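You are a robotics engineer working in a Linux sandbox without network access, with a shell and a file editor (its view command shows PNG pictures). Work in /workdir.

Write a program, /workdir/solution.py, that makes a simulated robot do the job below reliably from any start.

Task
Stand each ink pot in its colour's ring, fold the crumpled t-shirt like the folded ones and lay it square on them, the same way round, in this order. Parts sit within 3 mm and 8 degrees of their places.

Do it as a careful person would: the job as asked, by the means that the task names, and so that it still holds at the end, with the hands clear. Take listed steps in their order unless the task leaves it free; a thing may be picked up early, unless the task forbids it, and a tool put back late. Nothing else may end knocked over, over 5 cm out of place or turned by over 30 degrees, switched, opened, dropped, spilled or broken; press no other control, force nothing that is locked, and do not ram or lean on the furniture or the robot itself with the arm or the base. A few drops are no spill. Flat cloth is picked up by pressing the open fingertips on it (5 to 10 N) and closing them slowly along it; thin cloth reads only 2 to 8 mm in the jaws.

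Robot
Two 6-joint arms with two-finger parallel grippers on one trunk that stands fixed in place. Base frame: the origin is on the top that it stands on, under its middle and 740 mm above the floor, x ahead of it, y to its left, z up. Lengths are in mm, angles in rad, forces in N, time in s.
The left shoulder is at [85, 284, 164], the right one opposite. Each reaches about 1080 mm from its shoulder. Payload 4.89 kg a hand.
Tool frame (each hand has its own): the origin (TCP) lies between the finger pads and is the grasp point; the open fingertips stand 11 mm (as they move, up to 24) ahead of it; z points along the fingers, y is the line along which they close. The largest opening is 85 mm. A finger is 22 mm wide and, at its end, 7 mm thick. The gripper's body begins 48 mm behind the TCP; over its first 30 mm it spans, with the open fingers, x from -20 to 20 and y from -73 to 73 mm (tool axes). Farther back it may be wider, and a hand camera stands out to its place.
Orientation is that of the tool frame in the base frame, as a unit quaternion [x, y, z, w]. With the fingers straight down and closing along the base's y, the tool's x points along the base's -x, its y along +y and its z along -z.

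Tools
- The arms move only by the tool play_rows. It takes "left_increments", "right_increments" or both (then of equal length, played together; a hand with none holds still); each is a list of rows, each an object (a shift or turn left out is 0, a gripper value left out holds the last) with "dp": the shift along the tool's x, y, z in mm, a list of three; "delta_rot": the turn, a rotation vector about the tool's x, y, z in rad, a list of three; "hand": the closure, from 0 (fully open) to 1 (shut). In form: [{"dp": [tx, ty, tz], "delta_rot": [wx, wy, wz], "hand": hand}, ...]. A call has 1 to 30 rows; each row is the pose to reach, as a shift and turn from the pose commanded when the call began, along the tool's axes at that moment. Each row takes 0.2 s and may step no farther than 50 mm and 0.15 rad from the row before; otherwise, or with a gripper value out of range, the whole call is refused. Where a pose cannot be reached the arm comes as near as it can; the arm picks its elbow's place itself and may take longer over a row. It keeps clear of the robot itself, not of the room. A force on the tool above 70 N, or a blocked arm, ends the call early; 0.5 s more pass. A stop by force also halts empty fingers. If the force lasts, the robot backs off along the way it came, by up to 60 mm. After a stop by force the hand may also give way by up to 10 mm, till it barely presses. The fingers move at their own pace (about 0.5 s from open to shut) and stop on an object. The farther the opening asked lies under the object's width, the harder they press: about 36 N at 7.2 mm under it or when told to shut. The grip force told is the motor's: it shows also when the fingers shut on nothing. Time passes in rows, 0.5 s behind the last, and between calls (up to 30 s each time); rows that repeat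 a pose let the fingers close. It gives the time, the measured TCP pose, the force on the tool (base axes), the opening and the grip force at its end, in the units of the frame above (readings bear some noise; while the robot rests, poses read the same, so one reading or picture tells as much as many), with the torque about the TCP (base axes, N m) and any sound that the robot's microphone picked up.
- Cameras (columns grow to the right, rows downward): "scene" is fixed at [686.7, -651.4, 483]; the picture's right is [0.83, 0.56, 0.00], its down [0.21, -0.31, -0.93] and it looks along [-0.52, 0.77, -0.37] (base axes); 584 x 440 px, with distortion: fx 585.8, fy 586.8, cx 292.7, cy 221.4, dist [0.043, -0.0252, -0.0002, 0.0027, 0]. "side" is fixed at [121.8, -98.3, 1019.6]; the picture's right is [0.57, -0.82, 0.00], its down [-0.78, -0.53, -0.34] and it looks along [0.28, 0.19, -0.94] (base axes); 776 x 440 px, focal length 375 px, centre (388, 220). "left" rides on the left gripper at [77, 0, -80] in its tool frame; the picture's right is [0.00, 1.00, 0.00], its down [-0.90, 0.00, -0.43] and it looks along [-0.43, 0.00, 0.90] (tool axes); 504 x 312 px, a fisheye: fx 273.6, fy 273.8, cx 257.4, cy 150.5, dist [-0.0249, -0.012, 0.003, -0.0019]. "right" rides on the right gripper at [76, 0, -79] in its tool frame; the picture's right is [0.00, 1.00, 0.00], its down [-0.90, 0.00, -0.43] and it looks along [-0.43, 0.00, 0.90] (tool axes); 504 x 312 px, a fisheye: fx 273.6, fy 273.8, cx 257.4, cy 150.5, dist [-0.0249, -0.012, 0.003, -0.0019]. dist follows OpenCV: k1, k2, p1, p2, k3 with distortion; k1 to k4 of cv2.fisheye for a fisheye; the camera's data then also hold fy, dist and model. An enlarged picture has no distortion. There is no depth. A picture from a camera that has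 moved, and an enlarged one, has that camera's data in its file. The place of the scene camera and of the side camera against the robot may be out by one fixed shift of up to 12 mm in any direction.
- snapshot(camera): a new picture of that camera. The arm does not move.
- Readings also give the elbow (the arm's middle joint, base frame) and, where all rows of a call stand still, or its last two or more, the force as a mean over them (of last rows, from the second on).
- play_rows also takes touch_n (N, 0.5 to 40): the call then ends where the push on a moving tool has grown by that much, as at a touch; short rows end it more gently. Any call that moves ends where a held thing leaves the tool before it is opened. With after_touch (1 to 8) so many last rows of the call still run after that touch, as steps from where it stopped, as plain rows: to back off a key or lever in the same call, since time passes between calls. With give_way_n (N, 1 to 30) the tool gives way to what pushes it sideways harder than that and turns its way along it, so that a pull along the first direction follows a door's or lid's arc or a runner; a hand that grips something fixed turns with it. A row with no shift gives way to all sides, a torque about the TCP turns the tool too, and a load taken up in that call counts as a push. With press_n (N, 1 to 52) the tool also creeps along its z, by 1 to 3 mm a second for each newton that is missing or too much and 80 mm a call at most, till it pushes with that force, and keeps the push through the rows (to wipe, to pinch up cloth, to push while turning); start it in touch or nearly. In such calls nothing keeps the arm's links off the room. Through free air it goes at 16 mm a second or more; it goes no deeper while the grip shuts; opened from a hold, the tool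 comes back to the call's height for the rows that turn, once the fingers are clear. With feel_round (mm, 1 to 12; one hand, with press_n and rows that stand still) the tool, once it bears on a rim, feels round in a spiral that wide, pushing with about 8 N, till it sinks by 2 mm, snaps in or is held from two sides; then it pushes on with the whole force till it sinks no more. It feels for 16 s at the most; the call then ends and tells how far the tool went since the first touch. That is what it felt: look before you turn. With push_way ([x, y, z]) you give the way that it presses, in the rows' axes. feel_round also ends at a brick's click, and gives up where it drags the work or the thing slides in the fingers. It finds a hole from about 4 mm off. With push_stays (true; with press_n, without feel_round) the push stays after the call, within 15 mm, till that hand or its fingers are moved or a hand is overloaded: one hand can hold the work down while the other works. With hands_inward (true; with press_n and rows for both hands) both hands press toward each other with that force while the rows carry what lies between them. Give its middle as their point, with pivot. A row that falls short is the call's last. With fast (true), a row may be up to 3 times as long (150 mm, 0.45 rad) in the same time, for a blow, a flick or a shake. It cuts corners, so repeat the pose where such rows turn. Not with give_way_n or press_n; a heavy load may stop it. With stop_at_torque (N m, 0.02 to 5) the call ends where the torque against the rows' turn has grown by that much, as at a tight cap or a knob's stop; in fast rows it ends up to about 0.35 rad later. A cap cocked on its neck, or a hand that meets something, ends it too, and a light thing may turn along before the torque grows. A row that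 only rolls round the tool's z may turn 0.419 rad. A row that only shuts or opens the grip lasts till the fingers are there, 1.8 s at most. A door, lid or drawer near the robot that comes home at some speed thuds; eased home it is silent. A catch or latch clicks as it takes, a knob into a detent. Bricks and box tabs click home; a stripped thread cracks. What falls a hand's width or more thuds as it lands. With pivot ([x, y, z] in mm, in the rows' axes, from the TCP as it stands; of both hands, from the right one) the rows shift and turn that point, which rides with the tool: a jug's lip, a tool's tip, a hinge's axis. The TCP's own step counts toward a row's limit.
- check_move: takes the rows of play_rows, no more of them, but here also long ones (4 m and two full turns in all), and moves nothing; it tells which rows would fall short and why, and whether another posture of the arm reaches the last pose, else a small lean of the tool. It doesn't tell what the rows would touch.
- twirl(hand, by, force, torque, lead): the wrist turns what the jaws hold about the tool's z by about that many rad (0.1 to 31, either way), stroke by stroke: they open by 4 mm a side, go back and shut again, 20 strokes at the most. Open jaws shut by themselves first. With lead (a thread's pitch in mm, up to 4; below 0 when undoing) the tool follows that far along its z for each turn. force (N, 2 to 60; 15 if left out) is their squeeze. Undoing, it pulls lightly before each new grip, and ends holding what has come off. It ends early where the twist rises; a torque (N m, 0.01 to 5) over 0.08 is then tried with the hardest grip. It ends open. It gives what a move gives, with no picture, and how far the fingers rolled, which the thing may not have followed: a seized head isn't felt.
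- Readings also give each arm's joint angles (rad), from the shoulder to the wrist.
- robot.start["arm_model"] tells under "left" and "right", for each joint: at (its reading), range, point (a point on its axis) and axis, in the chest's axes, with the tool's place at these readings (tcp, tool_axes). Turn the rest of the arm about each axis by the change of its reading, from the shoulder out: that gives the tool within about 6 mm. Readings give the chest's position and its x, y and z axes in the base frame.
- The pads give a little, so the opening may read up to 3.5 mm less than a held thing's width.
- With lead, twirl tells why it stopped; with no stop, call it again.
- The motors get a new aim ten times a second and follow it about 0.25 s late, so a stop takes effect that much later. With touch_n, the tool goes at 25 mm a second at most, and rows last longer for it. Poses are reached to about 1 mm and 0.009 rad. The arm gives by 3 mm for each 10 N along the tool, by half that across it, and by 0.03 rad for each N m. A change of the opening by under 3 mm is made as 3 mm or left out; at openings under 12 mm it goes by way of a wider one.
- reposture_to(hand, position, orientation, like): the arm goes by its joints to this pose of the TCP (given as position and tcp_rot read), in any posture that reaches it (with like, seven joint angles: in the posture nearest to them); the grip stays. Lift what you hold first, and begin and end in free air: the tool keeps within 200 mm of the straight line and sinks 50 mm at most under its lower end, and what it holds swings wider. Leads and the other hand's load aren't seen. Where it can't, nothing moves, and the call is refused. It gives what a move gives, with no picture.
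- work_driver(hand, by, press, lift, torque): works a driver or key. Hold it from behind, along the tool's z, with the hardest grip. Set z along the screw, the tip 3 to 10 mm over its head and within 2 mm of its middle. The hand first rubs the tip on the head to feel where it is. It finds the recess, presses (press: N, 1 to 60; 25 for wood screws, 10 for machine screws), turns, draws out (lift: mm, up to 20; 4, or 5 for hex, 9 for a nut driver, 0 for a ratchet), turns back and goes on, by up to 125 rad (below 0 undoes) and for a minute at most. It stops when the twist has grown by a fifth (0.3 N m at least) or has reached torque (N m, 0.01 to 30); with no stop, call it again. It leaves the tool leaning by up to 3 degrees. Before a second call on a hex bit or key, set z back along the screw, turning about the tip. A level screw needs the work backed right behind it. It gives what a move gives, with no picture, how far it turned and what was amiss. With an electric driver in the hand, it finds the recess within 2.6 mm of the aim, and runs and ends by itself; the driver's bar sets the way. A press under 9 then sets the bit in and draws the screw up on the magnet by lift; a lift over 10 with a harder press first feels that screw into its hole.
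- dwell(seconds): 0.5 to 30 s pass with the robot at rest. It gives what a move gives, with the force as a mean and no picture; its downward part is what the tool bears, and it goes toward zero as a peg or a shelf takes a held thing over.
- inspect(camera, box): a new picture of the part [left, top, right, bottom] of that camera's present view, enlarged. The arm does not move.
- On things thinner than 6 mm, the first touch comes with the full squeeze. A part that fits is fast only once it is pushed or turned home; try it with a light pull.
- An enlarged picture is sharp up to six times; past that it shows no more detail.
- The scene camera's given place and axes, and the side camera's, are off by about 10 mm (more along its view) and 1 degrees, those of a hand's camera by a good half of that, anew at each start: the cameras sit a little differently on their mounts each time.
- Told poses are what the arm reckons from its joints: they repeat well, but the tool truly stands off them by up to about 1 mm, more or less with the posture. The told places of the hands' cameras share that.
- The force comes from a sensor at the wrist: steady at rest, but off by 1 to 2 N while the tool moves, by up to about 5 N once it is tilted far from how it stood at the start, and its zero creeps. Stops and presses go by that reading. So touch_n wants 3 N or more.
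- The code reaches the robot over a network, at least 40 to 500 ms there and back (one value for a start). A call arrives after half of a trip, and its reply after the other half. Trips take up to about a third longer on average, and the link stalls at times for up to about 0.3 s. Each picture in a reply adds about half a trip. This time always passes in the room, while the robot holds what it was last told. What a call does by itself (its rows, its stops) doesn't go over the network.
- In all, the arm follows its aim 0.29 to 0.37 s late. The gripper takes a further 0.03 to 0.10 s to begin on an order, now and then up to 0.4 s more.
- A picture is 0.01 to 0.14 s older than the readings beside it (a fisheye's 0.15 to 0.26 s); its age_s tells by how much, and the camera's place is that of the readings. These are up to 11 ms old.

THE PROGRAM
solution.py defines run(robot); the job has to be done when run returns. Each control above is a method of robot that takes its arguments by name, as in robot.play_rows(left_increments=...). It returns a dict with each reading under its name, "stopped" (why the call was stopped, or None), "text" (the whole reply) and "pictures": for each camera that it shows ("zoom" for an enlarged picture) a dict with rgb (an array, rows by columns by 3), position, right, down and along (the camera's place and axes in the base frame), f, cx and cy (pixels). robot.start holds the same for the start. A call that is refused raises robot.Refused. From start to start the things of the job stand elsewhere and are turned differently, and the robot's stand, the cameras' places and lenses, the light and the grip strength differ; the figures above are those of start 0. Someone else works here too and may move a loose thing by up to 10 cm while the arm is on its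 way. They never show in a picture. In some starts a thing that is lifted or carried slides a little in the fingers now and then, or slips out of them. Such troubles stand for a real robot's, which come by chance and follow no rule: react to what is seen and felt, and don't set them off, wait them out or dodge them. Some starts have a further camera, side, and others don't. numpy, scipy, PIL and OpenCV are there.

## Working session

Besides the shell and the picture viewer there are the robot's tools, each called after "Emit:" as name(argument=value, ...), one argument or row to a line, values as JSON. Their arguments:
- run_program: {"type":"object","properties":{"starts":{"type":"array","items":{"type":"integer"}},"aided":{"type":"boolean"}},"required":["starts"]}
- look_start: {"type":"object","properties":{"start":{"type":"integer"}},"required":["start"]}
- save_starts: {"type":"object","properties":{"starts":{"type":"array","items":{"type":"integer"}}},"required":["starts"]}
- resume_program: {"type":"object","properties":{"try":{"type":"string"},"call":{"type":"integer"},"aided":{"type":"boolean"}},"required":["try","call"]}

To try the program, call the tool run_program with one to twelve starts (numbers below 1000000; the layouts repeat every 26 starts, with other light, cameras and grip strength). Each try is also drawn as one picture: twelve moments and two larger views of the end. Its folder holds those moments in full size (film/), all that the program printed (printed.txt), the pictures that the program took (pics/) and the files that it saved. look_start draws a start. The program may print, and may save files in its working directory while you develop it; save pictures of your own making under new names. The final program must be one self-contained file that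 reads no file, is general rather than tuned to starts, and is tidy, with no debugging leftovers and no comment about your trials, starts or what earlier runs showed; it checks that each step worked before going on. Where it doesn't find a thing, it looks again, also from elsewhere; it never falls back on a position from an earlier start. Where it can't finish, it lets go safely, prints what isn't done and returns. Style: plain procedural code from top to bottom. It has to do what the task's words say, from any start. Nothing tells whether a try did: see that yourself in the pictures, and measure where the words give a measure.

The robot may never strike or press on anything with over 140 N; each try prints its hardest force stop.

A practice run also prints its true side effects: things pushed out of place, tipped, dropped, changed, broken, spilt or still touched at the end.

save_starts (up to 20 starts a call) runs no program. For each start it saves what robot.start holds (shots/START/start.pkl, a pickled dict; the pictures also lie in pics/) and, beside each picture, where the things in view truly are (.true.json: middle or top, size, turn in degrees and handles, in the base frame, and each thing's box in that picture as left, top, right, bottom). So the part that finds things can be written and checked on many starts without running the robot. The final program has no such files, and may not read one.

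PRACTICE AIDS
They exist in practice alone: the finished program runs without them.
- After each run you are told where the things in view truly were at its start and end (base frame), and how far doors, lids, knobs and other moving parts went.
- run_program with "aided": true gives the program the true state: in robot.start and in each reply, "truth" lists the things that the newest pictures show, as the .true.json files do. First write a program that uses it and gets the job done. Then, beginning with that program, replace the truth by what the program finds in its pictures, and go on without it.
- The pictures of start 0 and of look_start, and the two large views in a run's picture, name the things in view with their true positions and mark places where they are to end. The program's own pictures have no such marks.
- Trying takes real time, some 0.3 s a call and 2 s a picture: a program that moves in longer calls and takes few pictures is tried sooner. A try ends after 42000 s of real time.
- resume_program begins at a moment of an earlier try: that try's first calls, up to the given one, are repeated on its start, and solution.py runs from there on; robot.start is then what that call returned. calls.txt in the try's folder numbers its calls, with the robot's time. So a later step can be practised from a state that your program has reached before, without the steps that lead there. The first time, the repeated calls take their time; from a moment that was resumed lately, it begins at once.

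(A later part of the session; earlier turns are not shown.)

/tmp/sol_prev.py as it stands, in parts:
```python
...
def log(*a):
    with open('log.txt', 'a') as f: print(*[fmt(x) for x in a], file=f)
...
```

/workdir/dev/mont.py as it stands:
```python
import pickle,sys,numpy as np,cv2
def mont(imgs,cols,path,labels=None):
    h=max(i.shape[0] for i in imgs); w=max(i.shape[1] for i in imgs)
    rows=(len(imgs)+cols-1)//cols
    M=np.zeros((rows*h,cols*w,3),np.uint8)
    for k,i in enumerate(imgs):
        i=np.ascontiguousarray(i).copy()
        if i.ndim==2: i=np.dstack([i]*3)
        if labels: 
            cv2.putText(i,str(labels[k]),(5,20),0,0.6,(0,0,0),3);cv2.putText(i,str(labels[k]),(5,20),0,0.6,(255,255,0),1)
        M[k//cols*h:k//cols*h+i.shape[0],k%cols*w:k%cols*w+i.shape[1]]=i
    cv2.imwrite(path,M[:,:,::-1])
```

```bash
cd /workdir; grep -E "^plan|askew|flat\?|RESULT|GAVE|fast|TRUTH" runs/052_start376/log.txt | cut -c1-230; python3 - <<'E'
import sys,cv2,glob; sys.path.insert(0,'dev')
from mont import mont
ims=[];lab=[]
for f in sorted(glob.glob('runs/052_start376/my/*_o.jpg')):
    ims.append(cv2.resize(cv2.imread(f.replace('_o.jpg','.png')),(440,440))[:,:,::-1]); lab.append(f[21:])
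mont(ims,3,'view/a.png',lab)
E
```

```text
 TRUTH {'centre': [299, 101, 7], 'top_z': 35.0, 'own_corners': [[118, 209, 11], [368, 285, 2], [496, 67, 1], [105, -52, 3]], 'lies_open': 0.8, 'neck': [358, -73, 2]}
   flat? hem -356.9 edges [[-160.6, -159.5, -158.4, -157.3, -157.6, -197.9, -224.3], [157.2, 162.6, 163.7, 164.3, 165.9, 194.0, 199.8]] printed 0.0
plan 96.7 {'left': [[493, 98, 27, 6, -18], [598, 65, 38, 13, -15]], 'right': [[110, -43, 24, 0, 0], [296, -199, 35, -11, -9]]}
   askew {'left': 0.0, 'right': 0.0} room 24.3
  #117 t=279.4 real=793 rows=8 {'fast': True} l:[599, 64, 38] e=1 F=[-1.5, -0.5, -0.2] [-0.09, 0.02, -0.02] w=3.6 r:[295, -198, 35] e=2 F=[-0.1, 1.4, -0.2] [-0.07, -0.12, -0.01] w=2.9  
 TRUTH {'centre': [412, 15, 8], 'top_z': 35.0, 'own_corners': [[267, 18, 2], [407, 253, 2], [623, 45, 1], [295, -216, 6]], 'lies_open': 0.7, 'neck': [443, -24, 3]}
plan 125.7 {'left': [[414, 252, 24, 0, 0], [389, 289, 37, -5, 14]], 'right': [[215, 29, 24, 0, 0], [140, 193, 37, -26, 21]]}
   askew {'left': 0.0, 'right': 0.0} room 26.5
 TRUTH {'centre': [293, 89, 6], 'top_z': 30.0, 'own_corners': [[136, 164, 1], [377, 309, 6], [502, 27, 1], [171, -20, 1]], 'lies_open': 0.8, 'neck': [322, -97, 2]}
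   flat? hem -377.7 edges [[-160.9, -165.3, -164.4, -163.5, -163.4, -161.9, -170.7], [155.4, 159.8, 161.3, 161.6, 161.9, 163.7, 199.6]] printed 0.0
plan 66.6 {'left': [[495, 55, 27, 4, -19], [586, 50, 37, -5, -17]], 'right': [[147, -24, 26, -2, 10], [311, -187, 36, 0, 0]]}
   askew {'left': 0.0, 'right': 0.0} room 27.4
  #137 t=326.1 real=1108 rows=8 {'fast': True} l:[586, 50, 35] e=1 F=[-2.4, -1.5, 0.4] [-0.07, 0.02, -0.03] w=3.6 r:[311, -186, 36] e=1 F=[1.7, 2.2, -0.1] [0.01, -0.04, 0.0] w=3.6  
 TRUTH {'centre': [381, -12, 7], 'top_z': 32.0, 'own_corners': [[175, 2, 2], [392, 222, 7], [585, 19, 4], [294, -195, 1]], 'lies_open': 0.7, 'neck': [428, -69, 2]}
plan 138.3 {'left': [[383, 221, 24, 0, 0], [389, 289, 37, -5, 14]], 'right': [[161, 26, 26, -7, -7], [140, 193, 37, -26, 21]]}
   askew {'left': 0.0, 'right': 0.0} room 26.5
 TRUTH {'centre': [319, 80, 5], 'top_z': 27.0, 'own_corners': [[121, 174, 2], [393, 313, 2], [520, 28, 1], [203, -53, 1]], 'lies_open': 0.8, 'neck': [372, -102, 2]}
   flat? hem -390.7 edges [[-161.8, -162.3, -161.7, -162.2, -162.0, -161.5, -168.5], [156.0, 159.9, 161.4, 161.9, 162.0, 161.6, 188.2]] printed 0.0
plan 50.6 {'left': [[520, 66, 27, 6, -19], [586, 50, 37, -5, -17]], 'right': [[182, -48, 24, 0, 0], [311, -187, 36, 0, 0]]}
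   askew {'left': 0.0, 'right': 0.0} room 28.7
  #157 t=370.8 real=1390 rows=8 {'fast': True} l:[587, 50, 35] e=2 F=[-3.0, -2.4, 0.6] [-0.01, 0.04, -0.01] w=3.2 r:[309, -187, 36] e=1 F=[2.1, 2.6, -0.1] [0.07, -0.11, -0.02] w=3.6  
 TRUTH {'centre': [385, -25, 4], 'top_z': 32.0, 'own_corners': [[180, 3, 2], [392, 242, 4], [594, 24, 1], [311, -192, 1]], 'lies_open': 0.8, 'neck': [466, -159, -37]}
plan 134.2 {'left': [[390, 228, 24, 0, 0], [389, 289, 37, -5, 14]], 'right': [[167, 26, 26, -7, -7], [140, 193, 37, -26, 21]]}
   askew {'left': 0.0, 'right': 0.0} room 26.5
RESULT None
```

View /workdir/view/a.png

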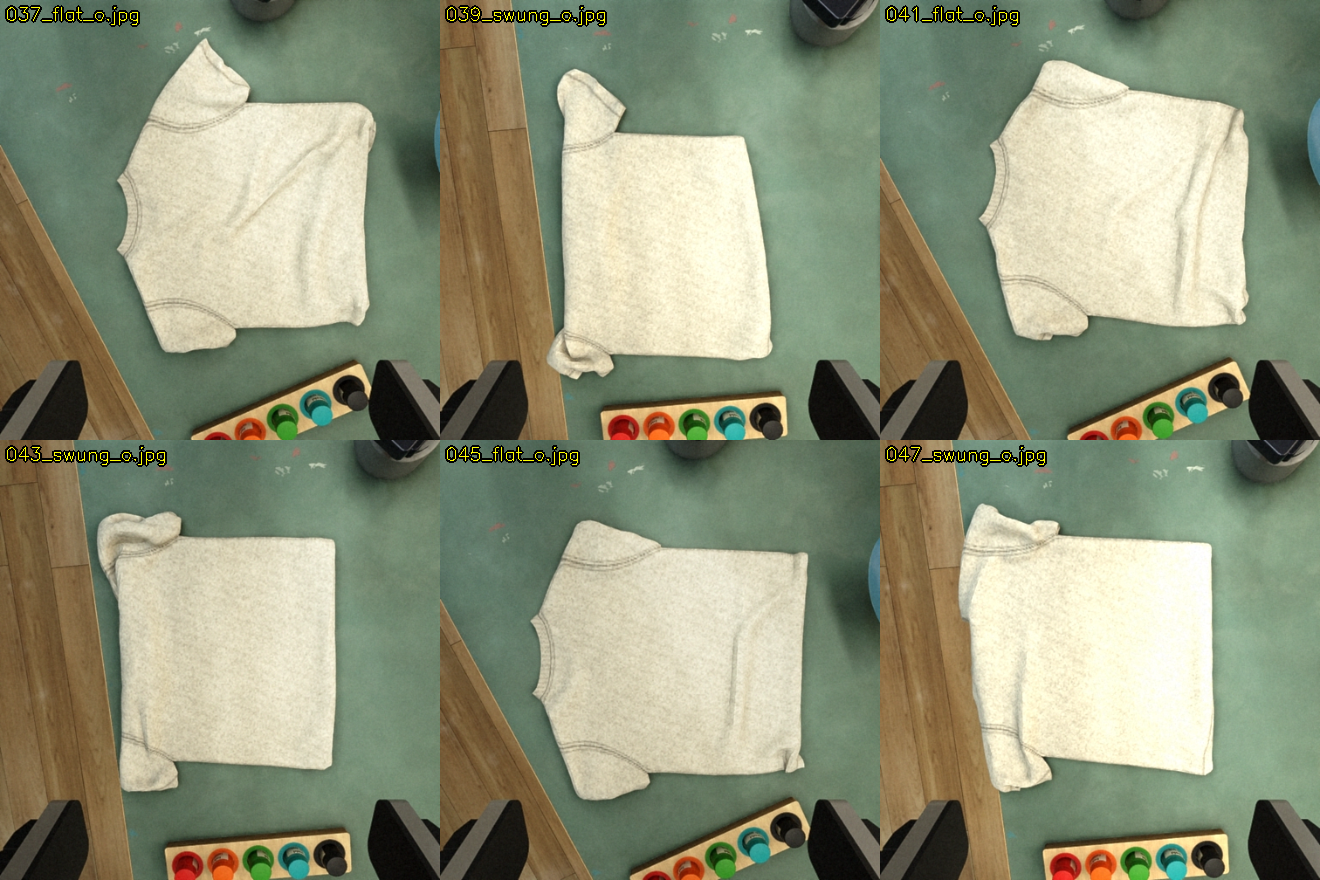

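```bash
cd /workdir && nproc; for n in 039 040 049 050 051 052; do echo "run $n"; for r in runs/${n}_start*; do python3 - $r <<'E'
import re,sys
L=[(int(m[1]),float(m[2]),int(m[3]),'fast' in l) for l in open(sys.argv[1]+'/log.txt') if (m:=re.match(r'  #(\d+) t=([\d.]+) real=(\d+)',l))]
i=[k for k,l in enumerate(L) if l[3]]
print(sys.argv[1][-3:], 'end',L[-1][2],'swing at',L[i[0]][2] if i else None,'took',L[i[0]][2]-L[i[0]-1][2] if i else None,end=' | ')
E
done; echo; done; ls -la --time-style=+%H:%M runs/042_start*/printed.txt | head -3
```

```text
2
run 039
156 end 3951 swing at 1403 took 170 | 159 end 3709 swing at 1160 took 151 | 160 end 3921 swing at 1338 took 145 | 161 end 3407 swing at 746 took 57 | 162 end 3676 swing at 1200 took 127 | 163 end 3629 swing at 1181 took 133 | 169 end 3396 swing at 1174 took 125 | 173 end 3918 swing at 1423 took 160 | 174 end 3921 swing at 1197 took 167 | 175 end 3990 swing at 1406 took 160 | 179 end 3675 swing at 1298 took 159 | 180 end 3844 swing at 1210 took 165 | 
run 040
182 end 905 swing at None took None | 185 end 5261 swing at 1982 took 281 | 186 end 5190 swing at 2113 took 270 | 187 end 5353 swing at 1999 took 284 | 206 end 5397 swing at 1904 took 266 | 207 end 5158 swing at 1889 took 229 | 211 end 4980 swing at 1742 took 220 | 213 end 4933 swing at 2020 took 284 | 232 end 5393 swing at 1974 took 268 | 237 end 360 swing at None took None | 239 end 5378 swing at 1871 took 252 | 258 end 5338 swing at 1738 took 205 | 
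run 049
313 end 1375 swing at 415 took 35 | 314 end 1085 swing at 664 took 39 | 324 end 1678 swing at 686 took 37 | 327 end 1640 swing at 644 took 34 | 328 end 1135 swing at 710 took 39 | 333 end 1725 swing at 611 took 31 | 
run 050
338 end 1584 swing at 704 took 62 | 339 end 379 swing at None took None | 340 end 1923 swing at 843 took 45 | 349 end 1908 swing at 790 took 44 | 350 end 1247 swing at None took None | 352 end 1799 swing at 938 took 45 | 359 end 1739 swing at 730 took 35 | 360 end 1634 swing at 663 took 59 | 
run 051
365 end 1695 swing at 406 took 51 | 366 end 2284 swing at 741 took 52 | 375 end 2222 swing at 724 took 44 | 376 end 2160 swing at 705 took 38 | 378 end 2304 swing at 742 took 41 | 379 end 2294 swing at 761 took 54 | 380 end 3589 swing at 731 took 37 | 386 end 1896 swing at 416 took 55 | 
run 052
376 end 1542 swing at 793 took 53 | 
-rw-r--r-- 1 agent agent  82 15:51 runs/042_start289/printed.txt
-rw-r--r-- 1 agent agent 144 14:29 runs/042_start291/printed.txt
-rw-r--r-- 1 agent agent  82 15:47 runs/042_start292/printed.txt
```

```bash
cd /workdir; ls; ls src dev; wc -l src/*; cat dev/build.sh dev/release.sh; cat /tmp/ed.py
```

```text
__pycache__
dev
pics
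runs
shots
solution.py
src
src_bak_0140
src_bak_0250
src_bak_0800
src_bak_1025
src_bak_1341
src_bak_1640
src_bak_1724
src_bak_1935b
src_bak_1950
src_bak_2115
src_bak_2135
src_bak_2250
src_old
start0
view
dev:
b1.py
b32.py
b35.py
b36.py
b37.py
b38.py
b39.py
b40.py
balls.npy
base0.py
brief.sh
brute.py
build.sh
cam0.py
caps.py
devlib.py
devlib_old.py
e1.py
e2.py
e3.py
ends.py
ends2.py
ends3.py
env.py
fake.py
fake_old.py
fitballs.py
fl.sh
g1.py
heap.npy
hits.py
kin.py
kin0.py
m.py
mont.py
o.py
opt1.py
places.py
plan0.py
probe_gen.py
probe_run.py
probes.pkl
r33.py
r34.py
r52.py
release.sh
release41.py
release42.py
resume.py
show.sh
stages.py
stages2.py
strip.py
t1.py
t2.py
t_bal.py
t_cast.py
t_hue.py
t_hue2.py
t_mask.py
t_pots.py
t_ring.py
t_survey.py
tops.py
x1.py
x2.py
x3.py
x4.py
x44.py
x45.py
x46.py
x48.py
x5.py
x6.py
x7.py
x8.py

src:
00_head.py
10_motion.py
20_arm.py
25_plan.py
30_see.py
40_room.py
50_pots.py
60_cloth.py
70_tracks.py
75_pile.py
80_shirt.py
90_run.py
    12 src/00_head.py
   135 src/10_motion.py
    96 src/20_arm.py
   259 src/25_plan.py
   214 src/30_see.py
   125 src/40_room.py
   506 src/50_pots.py
   207 src/60_cloth.py
   218 src/70_tracks.py
   107 src/75_pile.py
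   268 src/80_shirt.py
    31 src/90_run.py
  2178 total
#!/bin/bash
# build.sh extra files...
cd /workdir; cat src/[0-9]*.py dev/devlib.py "$@" > solution.py; python3 -m py_compile solution.py && echo built; date
#!/bin/bash
# the clean, self-contained program
cd /workdir; cat src/[0-9]*.py | grep -v '# DEV$' > solution.py; python3 -m py_compile solution.py && python3 -m pyflakes solution.py 2>/dev/null; grep -nE '\b(log|tag|dev_[a-z]+|true_[a-z]+|why_room|note_[a-z]+)\(' solution.py | grep -v 'np\.log('; wc -l solution.py; date
def edit(p, *pairs):
    s=open(p).read()
    for a,b in pairs:
        assert s.count(a)==1, (p,a,s.count(a))
        s=s.replace(a,b)
    open(p,'w').write(s)
```

```bash
cd /workdir; grep -n "def " src/*.py | head -200; grep -n "DEV" src/*.py | head -80
```

```text
src/10_motion.py:15:def unit(v):
src/10_motion.py:20:def distance(a, b):
src/10_motion.py:25:def heading(v):
src/10_motion.py:29:def direction(degrees):
src/10_motion.py:33:def wrap(degrees):
src/10_motion.py:37:def at(xy, z):
src/10_motion.py:41:def frame(origin, angle):
src/10_motion.py:46:def place(F, u, v, z=0.):
src/10_motion.py:52:def local(F, points):
src/10_motion.py:57:def spin(axis, degrees):
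src/10_motion.py:61:def down(yaw, pitch=0., roll=0.):
src/10_motion.py:66:def angle_between(R1, R2):
src/10_motion.py:70:def between(a, b, t):
src/10_motion.py:75:def raised(pose_, height):
src/10_motion.py:79:def pose(hand):
src/10_motion.py:84:def width(hand):
src/10_motion.py:88:def play(paths, openings=None, **options):
src/10_motion.py:117:def rows_through(routes, starts, step=48., turn=0.145):
src/10_motion.py:129:def move(routes, step=48., openings=None, **options):
src/10_motion.py:134:def jaws(hands, opening):
src/20_arm.py:20:def arm_balls(hand, p, R):
src/20_arm.py:49:def gap_between(a, b):
src/20_arm.py:56:def outside(points, F, half):
src/20_arm.py:61:def arm_room(hand, p, R):
src/20_arm.py:75:def room_along(paths):
src/20_arm.py:81:def other_hand(hand):
src/20_arm.py:85:def far_hand(spot):
src/20_arm.py:89:def far_reach(spot):
src/20_arm.py:94:def outward(hand, p):
src/25_plan.py:9:def tilt_to(z):
src/25_plan.py:14:def swing_of(hand, wrist):
src/25_plan.py:20:def arc(hand, a, b, bulge):
src/25_plan.py:34:def spaced(poses, count=None):
src/25_plan.py:45:def chain_to(hand, start, goal, floor, bulge):
src/25_plan.py:51:def rest_pose(hand):
src/25_plan.py:57:def room_alone(hand, p, R):
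src/25_plan.py:63:def orders_of_travel(goals, floor):
src/25_plan.py:76:def parted(poses, gap):
src/25_plan.py:82:def ways_of_travel(goals, floor):
src/25_plan.py:91:def plan_travel(goals, floor, wanted, slowness=1):
src/25_plan.py:113:def travel(goals, floor=120., openings=None, slowness=1):
src/25_plan.py:130:def travel_alone(hand, goal, floor=120., opening=None):
src/25_plan.py:135:def tip_pose(tip, R):
src/25_plan.py:144:def crowding(room):
src/25_plan.py:148:def curtains(tracks):
src/25_plan.py:154:def leanings(hand, track, cloth, turn, keep):
src/25_plan.py:179:def resting(hand, count):
src/25_plan.py:185:def least_cost(frames):
src/25_plan.py:189:def unwrung(ways):
src/25_plan.py:199:def ways_to_follow(hand, track, cloth, keep, widely):
src/25_plan.py:208:def lean_together(first, second):
src/25_plan.py:223:def change(frames, n):
src/25_plan.py:229:def crossed(spots):
src/25_plan.py:234:def room_of(plan):
src/25_plan.py:238:def plan_grips(tracks, keep=24, limit=1e9, folded=False, widely=False):
src/30_see.py:9:def project(picture, points):
src/30_see.py:22:def rays(picture, pixels):
src/30_see.py:37:def on_plane(picture, pixels, z):
src/30_see.py:42:def mounted(picture, mount):
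src/30_see.py:49:def take(hand, box=None):
src/30_see.py:62:def box_about(hand, pixel, half):
src/30_see.py:69:def balanced(picture):
src/30_see.py:80:def arm_mask(picture):
src/30_see.py:89:def finger_mask(picture, opening):
src/30_see.py:102:def viewpoint(hand, target, yaw, height, lead=0.):
src/30_see.py:113:def plan_view(picture, F, us, vs, z):
src/30_see.py:120:def tints(rgb, blur=1.):
src/30_see.py:126:def commonest(tint):
src/30_see.py:132:def disc(radius):
src/30_see.py:136:def opened(mask, radius):
src/30_see.py:140:def closed(mask, radius):
src/30_see.py:144:def bare_mask(tint, seen):
src/30_see.py:152:def cloth_mask(rgb, seen, step):
src/30_see.py:175:def colour_steps(picture, middle, z, reach):
src/30_see.py:181:    def steps(points, normals, apart):
src/30_see.py:189:def nearest_edges(steps, points, normals):
src/30_see.py:197:def fit_round(picture, guess, circles, reach):
src/30_see.py:203:    def outline(middle):
src/40_room.py:12:def overview(pictures):
src/40_room.py:24:def find_edges(bare, seen, warmth):
src/40_room.py:48:def on_table(points):
src/40_room.py:54:def find_rack(things, bare):
src/40_room.py:69:def find_garments(things, seen, colours):
src/40_room.py:85:def read_overview(pictures):
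src/40_room.py:90:    def unmatched(earlier):
src/40_room.py:101:def survey():
src/50_pots.py:12:def ring_places(rack):
src/50_pots.py:16:def find_rings(picture, rack, reach):
src/50_pots.py:22:def rack_through(rings, rack):
src/50_pots.py:29:def calibrate(hand, sights, anchors):
src/50_pots.py:35:    def spots(mount):
src/50_pots.py:38:    def middles(views):
src/50_pots.py:41:    def misses(mount):
src/50_pots.py:53:def study_rack(hand, rack, anchors):
src/50_pots.py:77:def hues(picture, rgb):
src/50_pots.py:86:def ring_colour(pictures, ring):
src/50_pots.py:96:def coloured(picture, colour, middle, offsets, z, vivid):
src/50_pots.py:105:def on_rack(points):
src/50_pots.py:109:def search_grid(near, reach, fallen):
src/50_pots.py:116:def fit_pot(picture, guess, fallen):
src/50_pots.py:122:def find_pot(picture, colour, near, reach, fallen=False):
src/50_pots.py:145:def find_lying(pictures, colour, heap):
src/50_pots.py:166:def fit_lying(picture, guess):
src/50_pots.py:187:def stands_in_ring(picture, colour, ring):
src/50_pots.py:199:def over_ring(ring, R):
src/50_pots.py:204:def finger_cost(spot, yaw, pitch, opening, neighbours):
src/50_pots.py:211:def plan_pot(pot, ring, neighbours, hands):
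src/50_pots.py:235:def plan_lying(F, neighbours, hands):
src/50_pots.py:250:def neighbours_of(k, pots, heap):
src/50_pots.py:260:def search_pots(hands, colours, wanted, tried, heap):
src/50_pots.py:266:    def note(k, posture, spot, rank=0):
src/50_pots.py:290:def pick_pot(k, hands, colours, pots, heap):
src/50_pots.py:322:def holds_pot(hand):
src/50_pots.py:326:def carry(hand, goal):
src/50_pots.py:330:def leave_pot(hand):
src/50_pots.py:337:def load(hand):
src/50_pots.py:342:def lower_into(hand, aim, R):
src/50_pots.py:358:def seat_pot(hand, k, colour, R):
src/50_pots.py:377:def refind_rack(hand):
src/50_pots.py:392:def put_pot_down(hand, neighbours, pitch):
src/50_pots.py:410:def right_pot(near, hands, neighbours):
src/50_pots.py:432:def check_pots(hands, colours):
src/50_pots.py:446:def move_pots(hands, colours, pots, heap):
src/50_pots.py:480:def stand_pots(pictures, rack, heap):
src/60_cloth.py:9:def cloth_patch(pictures, middle, z, keep_off=()):
src/60_cloth.py:33:def find_sleeves(outline):
src/60_cloth.py:58:def find_pile(patch):
src/60_cloth.py:71:def print_area(patch):
src/60_cloth.py:76:def look_at_cloth(middle, axis, radius, z=4., keep_off=None, hands=HANDS):
src/60_cloth.py:96:def match_camera(hand, heap):
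src/60_cloth.py:103:    def misses(mount):
src/60_cloth.py:112:def extent(q, axis, at_, band=3.):
src/60_cloth.py:119:def edge_at(q, axis, end, stations):
src/60_cloth.py:124:def hem_corners(patch, F):
src/60_cloth.py:134:def collar_tips(q):
src/60_cloth.py:140:def shirt_frame(patch, F):
src/60_cloth.py:159:def cuff_pinches(patch, F):
src/60_cloth.py:165:def side_holds(patch, F, side, line):
src/60_cloth.py:177:def slack_at(patch, F, side, edge):
src/60_cloth.py:184:def hem_holds(patch, F):
src/60_cloth.py:195:def has_moved(hand, patch, spot):
src/70_tracks.py:16:def abreast(F, waypoints, half, closing):
src/70_tracks.py:21:def weave(pairs, timed=0):
src/70_tracks.py:36:def frame_between(left, right):
src/70_tracks.py:40:def sleeve_tracks(pinches, F, half=SLEEVE):
src/70_tracks.py:51:def passing_tracks(pinch, side, goal):
src/70_tracks.py:58:def passing_place(pinch):
src/70_tracks.py:65:def hem_tracks(corners, F):
src/70_tracks.py:73:def side_tracks(F, side, holds, line, slack=0.):
src/70_tracks.py:85:def shifting_tracks(F, goal):
src/70_tracks.py:92:def half_tracks(F, holds, length):
src/70_tracks.py:102:def packet_tracks(F, pile, half, top):
src/70_tracks.py:112:def free_frames(lies, sweeps, blocks):
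src/70_tracks.py:131:def strain(tracks):
src/70_tracks.py:142:def effort(tracks, limit, way_out):
src/70_tracks.py:148:def best_frame(frames, steps, tries, ways_out=()):
src/70_tracks.py:153:    def apart(F, other):
src/70_tracks.py:156:    def rate(options, count, spacing, slack):
src/70_tracks.py:180:def strip_place(F, holds, pile, half, top):
src/70_tracks.py:182:    def finishing(G):
src/70_tracks.py:185:    def costs(G):
src/70_tracks.py:199:def choose_places(pinches, pile, half, top):
src/70_tracks.py:201:    def hem_of(F, u):
src/70_tracks.py:204:    def folding(F):
src/70_tracks.py:210:    def singly(tracks):
src/75_pile.py:9:def look_at_pile(near):
src/75_pile.py:21:def facing(pile, spot):
src/75_pile.py:26:def berth_of(pile, half):
src/75_pile.py:35:def stroke(start, end):
src/75_pile.py:40:def sliding(frames, u, z, turns, pitches):
src/75_pile.py:57:def fetch_pile(pile, half, berth):
src/75_pile.py:79:def see_stack(near):
src/75_pile.py:87:def push_pile_back(pile, half, home):
src/80_shirt.py:6:def holds_cloth(hand):
src/80_shirt.py:10:def approach(tracks, patch, opening, folded=False):
src/80_shirt.py:29:def pinch(tracks, patch, opening, thickness=0.8, folded=False):
src/80_shirt.py:47:def follow(plan, part, step=45., **options):
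src/80_shirt.py:53:def hang_still(seconds):
src/80_shirt.py:58:def hang_and_lower(plan, tracks, step, end=None):
src/80_shirt.py:68:def let_go(opening=38.):
src/80_shirt.py:73:def set_down():
src/80_shirt.py:80:def swing_down(patch, tracks):
src/80_shirt.py:94:def pass_sleeve(patch, pinches):
src/80_shirt.py:102:def lay_flat(patch, F, flat):
src/80_shirt.py:112:def pay_out(plan, opening):
src/80_shirt.py:118:def look_at_shirt(F, u):
src/80_shirt.py:122:def lies_flat(patch, F, hem):
src/80_shirt.py:130:def flatten(swung, flat):
src/80_shirt.py:152:def spread_shirt(heap, pile, half):
src/80_shirt.py:175:def fold_side(patch, F, side, line):
src/80_shirt.py:194:def shift_strip(patch, F, pile, half):
src/80_shirt.py:209:def fold_in_half(patch, F, length):
src/80_shirt.py:226:def lay_on_pile(patch, F, pile, half):
src/80_shirt.py:243:def fold_shirt(heap, pile):
src/90_run.py:5:def put_all_down():
src/90_run.py:15:def run(robot):
src/10_motion.py:108:        log_call(parts, 0, options)  # DEV
src/25_plan.py:107:    log('   travel room', best[0]); best[0] < 5 and why_room(best[1])  # DEV
src/30_see.py:58:    note_picture(picture, reply)  # DEV
src/30_see.py:213:    log('   round', middle, 'grow', fit[2] * 10, 'share', 100 * np.mean((abs(edge - fit[2]) < 1) & (weight > 0.3)))  # DEV
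src/40_room.py:65:    log('rack', best)  # DEV
src/40_room.py:81:    log('patches', patches)  # DEV
src/40_room.py:103:    tag('survey')  # DEV
src/40_room.py:111:        log('edges', [(heading(n), d) for n, d in STATE['edges']], 'walls', [(heading(n), d) for n, d in STATE['walls']])  # DEV
src/50_pots.py:48:    log('mount', hand, fit.x[:3], fit.x[3:] * 10, 'rms x10', 10 * np.std(fit.fun[:-6]), [len(numbers) for _, numbers, _ in seen])  # DEV
src/50_pots.py:55:    tag('rack' + hand[0])  # DEV
src/50_pots.py:162:    log('lying', spots, [(100 * like, there) for like, there in patches])  # DEV
src/50_pots.py:181:    log('  lies', F, 'score x10', 10 * best[0], 'agree', 100 * np.mean((abs(edge) < 2) & (clear > 0.3)), 'widths x10', np.round(10 * widths))  # DEV
src/50_pots.py:195:        log('  in ring?', 100 * like[cap].sum() / max(cap.sum(), 1))  # DEV
src/50_pots.py:231:    log('pot plan', [(o[0], o[1][0], np.degrees(np.arcsin(o[2][2, 0])), o[3] is not None) for o in sorted(options, key=lambda o: o[0])[:3]])  # DEV
src/50_pots.py:263:    tag('search')  # DEV
src/50_pots.py:292:    tag('pot')  # DEV
src/50_pots.py:305:        log('pot', k, pots[k], 'truth', dev_pot(pots[k]))  # DEV
src/50_pots.py:352:        log('   bears', force, torque, 'at', (np.cross(UP, torque) - GRIP_HEIGHT * force)[:2] / max(force[2], 1))  # DEV
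src/50_pots.py:360:    tag('ring')  # DEV
src/50_pots.py:368:        log('ring', k, ring, 'expected', ring_places(STATE['rack'])[k], 'colour off x10', 10 * np.linalg.norm(ring_colour([picture], ring) - colour))  # DEV
src/50_pots.py:371:            ring = ring + dev_offset(k)  # DEV
src/50_pots.py:379:    tag('rack')  # DEV
src/50_pots.py:412:    tag('lying')  # DEV
src/50_pots.py:421:    log('lying plan', F, cost, hand, heading(R[:, 1]) - 90 - F[2], np.degrees(np.arcsin(R[2, 0])), size, pitch)  # DEV
src/50_pots.py:434:    tag('check')  # DEV
src/50_pots.py:459:        log('TRY', k, postures[k], pots[k])  # DEV
src/50_pots.py:495:    log('colours x10', [10 * c for c in colours], 'pots', pots)  # DEV
src/50_pots.py:496:    if dev_skip('pots'): return  # DEV
src/50_pots.py:497:    dev_topple(hands, colours, pots, heap)  # DEV
src/60_cloth.py:67:    log('pile', F, 2 * half, 'scoops', scoops, 'votes x10', 10 * votes)  # DEV
src/60_cloth.py:90:        log('look', hand, cost, patch and (patch['area'] / 100, 100 * patch['plain'])); true_shirt(); dev_outline(pictures[0], patch, z)  # DEV
src/60_cloth.py:98:    tag('match')  # DEV
src/60_cloth.py:107:    log('match', fit.x[:3], 10 * fit.x[3:], 'median miss x10', 10 * np.median(fit.fun[:-6]) / 0.15)  # DEV
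src/60_cloth.py:155:    log('frame', F, 'hem', hem - collar[0], 'tips', tips, 'edges', [extent(q, 1, u) for u in collar[0] - np.array([40, 100, 200, 300, 390])])  # DEV
src/60_cloth.py:191:    log('juts', juts, vs, corners)  # DEV
src/60_cloth.py:206:    log('   moved?', differs.sum() * PIXEL ** 2, 'of', near.sum() * PIXEL ** 2)  # DEV
src/70_tracks.py:164:                log('   frame', F, rated[-1][0])  # DEV
src/70_tracks.py:176:    log('BEST', rated[0], 'of', len(frames))  # DEV
src/70_tracks.py:189:    log('strip here', here)  # DEV
src/70_tracks.py:195:    log('strip there', goal, costs(goal))  # DEV
src/75_pile.py:11:    tag('pile')  # DEV
src/75_pile.py:51:    log('sliding', hand, cost, room, [np.r_[p, 57 * R[:, 2], 57 * R[2, 0]] for p, R in (poses[0], poses[-1])])  # DEV
src/75_pile.py:60:        tag('fetch')  # DEV
src/75_pile.py:73:        log('FETCHED', pile, 'for', berth); dev_piles()  # DEV
src/75_pile.py:90:        tag('return')  # DEV
src/75_pile.py:105:        log('RETURNED', pile, 'for', home); dev_piles()  # DEV
src/80_shirt.py:16:    log('plan', cost, plan and {h: [np.r_[p, 57 * R[:2, 2]].round().astype(int).tolist() for p, R in (v[0], v[-1])] for h, v in plan.items()})  # DEV
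src/80_shirt.py:17:    plan and log('   askew', {h: wrap(2 * (heading(v[0][1][:, 1]) - t[0][3])) / 2 for (h, v), t in zip(plan.items(), tracks)}, 'room', room_of(plan))  # DEV
src/80_shirt.py:18:    plan and why_room(rows_through(plan, {hand: poses[0] for hand, poses in plan.items()}))  # DEV
src/80_shirt.py:36:    if dev_skip('cloth'): raise GiveUp('DEV STOP')  # DEV
src/80_shirt.py:55:    STATE['ncall'] += 1  # DEV
src/80_shirt.py:126:    log('   flat? hem', hem, 'edges', edges.T, 'printed', print_area(patch))  # DEV
src/80_shirt.py:133:    where = DEVOPT.pop('where', where)  # DEV
src/80_shirt.py:135:        tag('flat' if where is flat else 'swung')  # DEV
src/80_shirt.py:155:        tag('heap')  # DEV
src/80_shirt.py:160:        log('sleeves', pinches, [far_reach(pinch) for pinch in pinches]); dev_keep(patch=patch, pinches=pinches)  # DEV
src/80_shirt.py:164:        if dev_skip('swing'): raise GiveUp('DEV STOP')  # DEV
src/80_shirt.py:166:        dev_keep(swung=swung, flat=flat, pile=pile, half=half)  # DEV
src/80_shirt.py:177:    tag('side')  # DEV
src/80_shirt.py:183:        log('holds', holds, 'slack', slack)  # DEV
src/80_shirt.py:196:    tag('shift')  # DEV
src/80_shirt.py:211:    tag('half')  # DEV
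src/80_shirt.py:214:        dev_keep(F=F, patch=patch)  # DEV
src/80_shirt.py:220:        log('packet', local(F, patch['points']).min(0), local(F, patch['points']).max(0))  # DEV
src/80_shirt.py:227:    tag('packet')  # DEV
src/80_shirt.py:232:        dev_keep(F=F, patch=patch, creases=creases)  # DEV
src/80_shirt.py:246:    log('home', home, 2 * half, 'berth', berth); dev_piles()  # DEV
src/80_shirt.py:260:        tag('end')  # DEV
src/80_shirt.py:262:        log('end', q.min(0), q.max(0), half); dev_end(pile)  # DEV
src/90_run.py:18:    note_truth(robot.start)  # DEV
src/90_run.py:25:        if dev_skip('shirt'): return  # DEV
src/90_run.py:29:        log('GAVE UP', str(reason))  # DEV
```

```bash
cd /workdir; cat src/80_shirt.py src/90_run.py
```

```text
# ---------------------------------------------------------------- handling the shirt


def holds_cloth(hand):
    return width(hand) > 0.8


def approach(tracks, patch, opening, folded=False):
    """Bring the hands over where the tracks begin. Returns hand -> poses along the tracks, or None if the cloth no longer lies as
    `patch` says."""
    cost, plan = plan_grips(tracks, folded=folded)
    if plan is None or cost > AWKWARD:
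        plan = plan_grips(tracks, limit=cost, folded=folded, widely=True)[1] or plan
    log('plan', cost, plan and {h: [np.r_[p, 57 * R[:2, 2]].round().astype(int).tolist() for p, R in (v[0], v[-1])] for h, v in plan.items()})  # DEV
    plan and log('   askew', {h: wrap(2 * (heading(v[0][1][:, 1]) - t[0][3])) / 2 for (h, v), t in zip(plan.items(), tracks)}, 'room', room_of(plan))  # DEV
    plan and why_room(rows_through(plan, {hand: poses[0] for hand, poses in plan.items()}))  # DEV
    if plan is None or room_of(plan) < TIGHT:
        raise GiveUp('the arms have no room to work the t-shirt where it lies')
    busy = list(plan)[:len(tracks)]
    if travel({hand: raised(poses[0], 50 * (hand in busy)) for hand, poses in plan.items()}, 100, dict.fromkeys(HANDS, opening)):
        return None
    # After a fresh look that this check asked for, the look counts.
    STATE['looked again'] = not STATE['looked again'] and has_moved(min(busy), patch, plan[min(busy)][0][0])
    return None if STATE['looked again'] else {hand: plan[hand] for hand in busy}


def pinch(tracks, patch, opening, thickness=0.8, folded=False):
    """Pinch the cloth's edge where the tracks begin. A hand that gets less than `thickness` tries again, deeper.
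    Returns hand -> poses along the tracks, or None if the cloth is not held."""
    plan = approach(tracks, patch, opening, folded)
    if plan is None:
        return None
    grips = {hand: poses[0] for hand, poses in plan.items()}
    if dev_skip('cloth'): raise GiveUp('DEV STOP')  # DEV
    for deeper in (0., 1.5):
        play({hand: [raised(grip, z - deeper) for z in (25, 10, 5, 0, 1.5)] for hand, grip in grips.items()}, {hand: [None] * 4 + [0] for hand in grips})
        grips = {hand: grip for hand, grip in grips.items() if width(hand) <= (0.8 if deeper else thickness)}
        if not grips:
            return plan
        move({hand: [raised(grip, 3), raised(grip, 30)] for hand, grip in grips.items()}, openings=dict.fromkeys(grips, opening + 8))
    let_go(opening)
    return None


def follow(plan, part, step=45., **options):
    """Carry the cloth along part of a plan. Returns whether the hands got there and still hold it."""
    why = move({hand: poses[part] for hand, poses in plan.items()}, step, **options)
    return not why and all(holds_cloth(hand) for hand in plan)


def hang_still(seconds):
    STATE['reading'] = STATE['robot'].dwell(seconds=seconds)
    STATE['ncall'] += 1  # DEV


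def hang_and_lower(plan, tracks, step, end=None):
    """Follow a plan with a halt before the cloth is lowered: it must hang still when it touches down."""
    heights = np.array(tracks[0])[:, 2]
    lowering = np.flatnonzero(heights > heights.max() - 35)[-1] + 1
    if not follow(plan, slice(1, lowering), step):
        return False
    hang_still(2.5)
    return follow(plan, slice(lowering, end), step)


def let_go(opening=38.):
    jaws(HANDS, opening)
    move({hand: [raised(pose(hand), 35)] for hand in HANDS})


def set_down():
    """After a mishap: lower whatever is still held onto the table, and let go of it."""
    for hand in filter(holds_cloth, HANDS):
        move({hand: [(at(pose(hand)[0], min(pose(hand)[0][2], 110)), pose(hand)[1])]}, 40)
    let_go()


def swing_down(patch, tracks):
    """Take the shirt by its sleeves, and swing it down face down with the hem in the open."""
    plan = pinch(tracks, patch, 48)
    if plan is None:
        return False
    swing = len(SWING) - 1
    done = follow(plan, slice(1, -swing))
    if done:
        hang_still(1.5)
        done = follow(plan, slice(-swing, None), 149, fast=True)
    let_go(45) if done else set_down()
    return done


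def pass_sleeve(patch, pinches):
    """Draw the nearer sleeve to where the far hand can take it."""
    k = int(far_reach(pinches[1]) < far_reach(pinches[0]))
    plan = pinch(passing_tracks(pinches[k], 1 - 2 * k, passing_place(pinches[k])), patch, 48)
    if plan is not None:
        let_go(45) if follow(plan, slice(1, None), 25) else set_down()


def lay_flat(patch, F, flat):
    tracks = hem_tracks(hem_corners(patch, F), flat)
    plan = pinch(tracks, patch, 34)
    if plan is None:
        return False
    done = hang_and_lower(plan, tracks, 45)
    let_go(40) if done else set_down()
    return done


def pay_out(plan, opening):
    """Open the jaws and go on to the plan's end, so that the edge that stood between them is laid flat; then lift them."""
    jaws(HANDS, opening)
    move({hand: [poses[-1], raised(poses[-1], 35)] for hand, poses in plan.items()}, [18, 48])


def look_at_shirt(F, u):
    return look_at_cloth(place(F, u, 0), F[2], 255)


def lies_flat(patch, F, hem):
    """Whether the shirt shows its whole length, and its whole width below the sleeves."""
    q = local(F, patch['points'])
    edges = np.array([extent(q, 1, u) for u in hem + np.arange(40, 221, 30)])
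    log('   flat? hem', hem, 'edges', edges.T, 'printed', print_area(patch))  # DEV
    return abs(hem + LENGTH) < 25 and abs(abs(edges) - BODY).max() < 22


def flatten(swung, flat):
    """Lay the shirt that was swung down onto one frame flat on the other. Returns its patch, and its frame if it lies flat on its face."""
    where = swung
    where = DEVOPT.pop('where', where)  # DEV
    for _ in range(6):
        tag('flat' if where is flat else 'swung')  # DEV
        patch = look_at_shirt(where, 0)
        if where is flat:
            F, hem = shirt_frame(patch, flat)
            if print_area(patch) > 300:
                break
            if lies_flat(patch, F, hem):
                return patch, F
            if hem > 25 - LENGTH:                                      # a hem that is tucked under comes out only with another swing
                pinches = cuff_pinches(patch, F)
                where = swung if swing_down(patch, sleeve_tracks(pinches, swung, distance(*pinches) / 2)) else flat
                continue
        if lay_flat(patch, where, flat):
            where = flat
    return patch, None


def spread_shirt(heap, pile, half):
    """Turn the heap into a shirt that lies flat on its face. Returns its patch and its frame."""
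    for attempt in range(6):
        tag('heap')  # DEV
        patch = look_at_cloth(heap, outward('left', heap) + 45 * attempt, 255 if attempt else 190, 8.)
        heap, pinches = patch['points'].mean(0), find_sleeves(patch['outline'])
        if pinches is None:
            continue
        log('sleeves', pinches, [far_reach(pinch) for pinch in pinches]); dev_keep(patch=patch, pinches=pinches)  # DEV
        if min(map(far_reach, pinches)) > 1000:
            pass_sleeve(patch, pinches)
            continue
        if dev_skip('swing'): raise GiveUp('DEV STOP')  # DEV
        swung, flat = choose_places(pinches, pile, half, PILE_TOP)
        dev_keep(swung=swung, flat=flat, pile=pile, half=half)  # DEV
        if swing_down(patch, sleeve_tracks(pinches, swung)):
            patch, F = flatten(swung, flat)
            if F is not None:
                return patch, F
            heap = patch['points'].mean(0)
    raise GiveUp('the t-shirt could not be spread out')


def fold_side(patch, F, side, line):
    """Fold one side in at `line` from the middle. Returns the new patch and frame."""
    tag('side')  # DEV
    for allowed in (20, 20, 24, 28, 40):
        holds = side_holds(patch, F, side, line)
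        if plan_grips(side_tracks(F, side, holds, line))[0] > AWKWARD:
            holds = [max(holds, key=lambda hold: hold[1])]                     # one hand folds the sleeve in, and then the hem
        slack = slack_at(patch, F, side, holds[0][1]) * (len(holds) == 1)
        log('holds', holds, 'slack', slack)  # DEV
        plan = pinch(side_tracks(F, side, holds, line, slack), patch, 34)
        if plan is not None:
            pay_out(plan, 30) if follow(plan, slice(1, -1), 30) else set_down()
        patch = look_at_shirt(F, -LENGTH / 2)
        F, _ = shirt_frame(patch, F)
        if (side * local(F, patch['points'])[:, 1]).max() < line + allowed:
            return patch, F
    raise GiveUp('a side of the t-shirt could not be folded in')


def shift_strip(patch, F, pile, half):
    """Slide the shirt with its sides folded in to where there is room for the last fold, if it lacks that. Returns its patch and frame."""
    tag('shift')  # DEV
    goal = strip_place(F, hem_holds(patch, F)[0], pile, half, PILE_TOP)
    if goal is None:
        return patch, F
    plan = approach(shifting_tracks(F, goal), patch, 0)
    if plan is not None:
        move({hand: [raised(poses[0], 12), *poses] for hand, poses in plan.items()}, [40, 6, 12, 14, 14])
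        move({hand: [raised(pose(hand), 45)] for hand in plan})
        F = goal
    patch = look_at_shirt(F, -LENGTH / 2)
    return patch, shirt_frame(patch, F)[0]


def fold_in_half(patch, F, length):
    """Fold the hem up, so that this length is left. Returns the new patch."""
    tag('half')  # DEV
    for _ in range(4):
        F, _ = shirt_frame(patch, F)
        dev_keep(F=F, patch=patch)  # DEV
        holds, opening = hem_holds(patch, F)
        plan = pinch(half_tracks(F, holds, length), patch, opening)
        done = plan is not None and follow(plan, slice(1, -1), 40)
        pay_out(plan, 26) if done else set_down()
        patch = look_at_cloth(place(F, -length / 2, 0), F[2], 170, 12.) if done else look_at_shirt(F, -LENGTH / 2)
        log('packet', local(F, patch['points']).min(0), local(F, patch['points']).max(0))  # DEV
        if np.ptp(local(F, patch['points'])[:, 0]) < length + 40:
            return patch, F
    raise GiveUp('the t-shirt could not be folded in half')


def lay_on_pile(patch, F, pile, half):
    tag('packet')  # DEV
    for _ in range(4):
        q = local(F, patch['points'])
        middle = extent(q, 1, q[:, 0].min() + 40, 20).mean()
        creases = [place(F, edge_at(q, 0, 0, middle + side * np.arange(HOLD - 25, HOLD + 6, 5)), middle + side * HOLD) for side in (1, -1)]
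        dev_keep(F=F, patch=patch, creases=creases)  # DEV
        tracks = packet_tracks(frame_between(*creases), pile, half, PILE_TOP)
        plan = pinch(tracks, patch, 48, 6, folded=True)
        if plan is not None:
            if hang_and_lower(plan, tracks, 30, -1):
                return pay_out(plan, 34)
            raise GiveUp('the folded t-shirt was lost on its way to the pile')
        patch = look_at_cloth(patch['points'].mean(0), F[2], 230, 12.)
    raise GiveUp('the folded t-shirt could not be picked up')


def fold_shirt(heap, pile):
    home, half = look_at_pile(pile)
    pile, berth = home, berth_of(home, half)
    log('home', home, 2 * half, 'berth', berth); dev_piles()  # DEV
    if len(STATE['calibrated']) == 1 and far_reach(heap) < 1000:
        match_camera(other_hand(STATE['calibrated'][0]), heap)
    patch, F = spread_shirt(heap, berth, half)
    try:
        if berth is not home:
            home, half = look_at_pile(home)
            pile, half = fetch_pile(home, half, berth_of(home, half))
        for side in (1, -1):
            patch, F = fold_side(patch, F, side, half[1])
        pile, half = look_at_pile(pile)
        patch, F = shift_strip(patch, F, pile, half)
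        patch, F = fold_in_half(patch, F, 2 * half[0] + 4)
        lay_on_pile(patch, F, pile, half)
        tag('end')  # DEV
        q = local(pile, look_at_cloth(pile, pile[2], 175, PILE_TOP + 14, keep_off=[])['points'])
        log('end', q.min(0), q.max(0), half); dev_end(pile)  # DEV
        if (abs(q) - half).max() > 29:
            raise GiveUp('the folded t-shirt does not lie square on the pile')
    finally:
        if far_reach(home) > 1150:
            put_all_down()
            push_pile_back(STATE['pile'], half, home)


# ---------------------------------------------------------------- the job

def put_all_down():
    """Lower whatever the hands still hold till it bears, let go of it, and lift them clear."""
    holding = [hand for hand in HANDS if holds_cloth(hand) and STATE['reading'][hand + '_finger_force'] > 5]
    for hand in holding:
        p, R = pose(hand)
        move({hand: [(at(p, min(p[2], 110)), R), (at(p, GRIP_HEIGHT - 6), R)]}, touch_n=5)
    jaws(HANDS, 60)
    move({hand: [(at(pose(hand)[0], max(pose(hand)[0][2], LOOK_HEIGHT)), pose(hand)[1])] for hand in HANDS})


def run(robot):
    STATE.update({'robot': robot, 'reading': robot.start, 'walls': [(np.array([-1., 0.]), 235.)], 'blocks': [], 'edges': [],
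                  'mount': {hand: np.zeros(6) for hand in HANDS}, 'gains': {}, 'looked again': False})
    note_truth(robot.start)  # DEV
    left_to_do = ['stand the ink pots in their rings', 'fold the t-shirt and lay it on the pile']
    try:
        pictures, rack, heap, pile = survey()
        patch = cloth_patch(pictures, heap, 10.)
        stand_pots(pictures, rack, np.vstack([patch['outline'][::8], patch['points'][::150]]) if patch else np.zeros((0, 2)))
        left_to_do.pop(0)
        if dev_skip('shirt'): return  # DEV
        fold_shirt(heap, pile)
        print('Done: the ink pots stand in their rings, and the t-shirt lies folded on the pile.')
    except (GiveUp, robot.Refused, ValueError, IndexError) as reason:      # the last two: a picture held nothing to measure
        log('GAVE UP', str(reason))  # DEV
        print(f'Stopped: {reason}. Not done: {"; ".join(left_to_do)}.')
        put_all_down()
```

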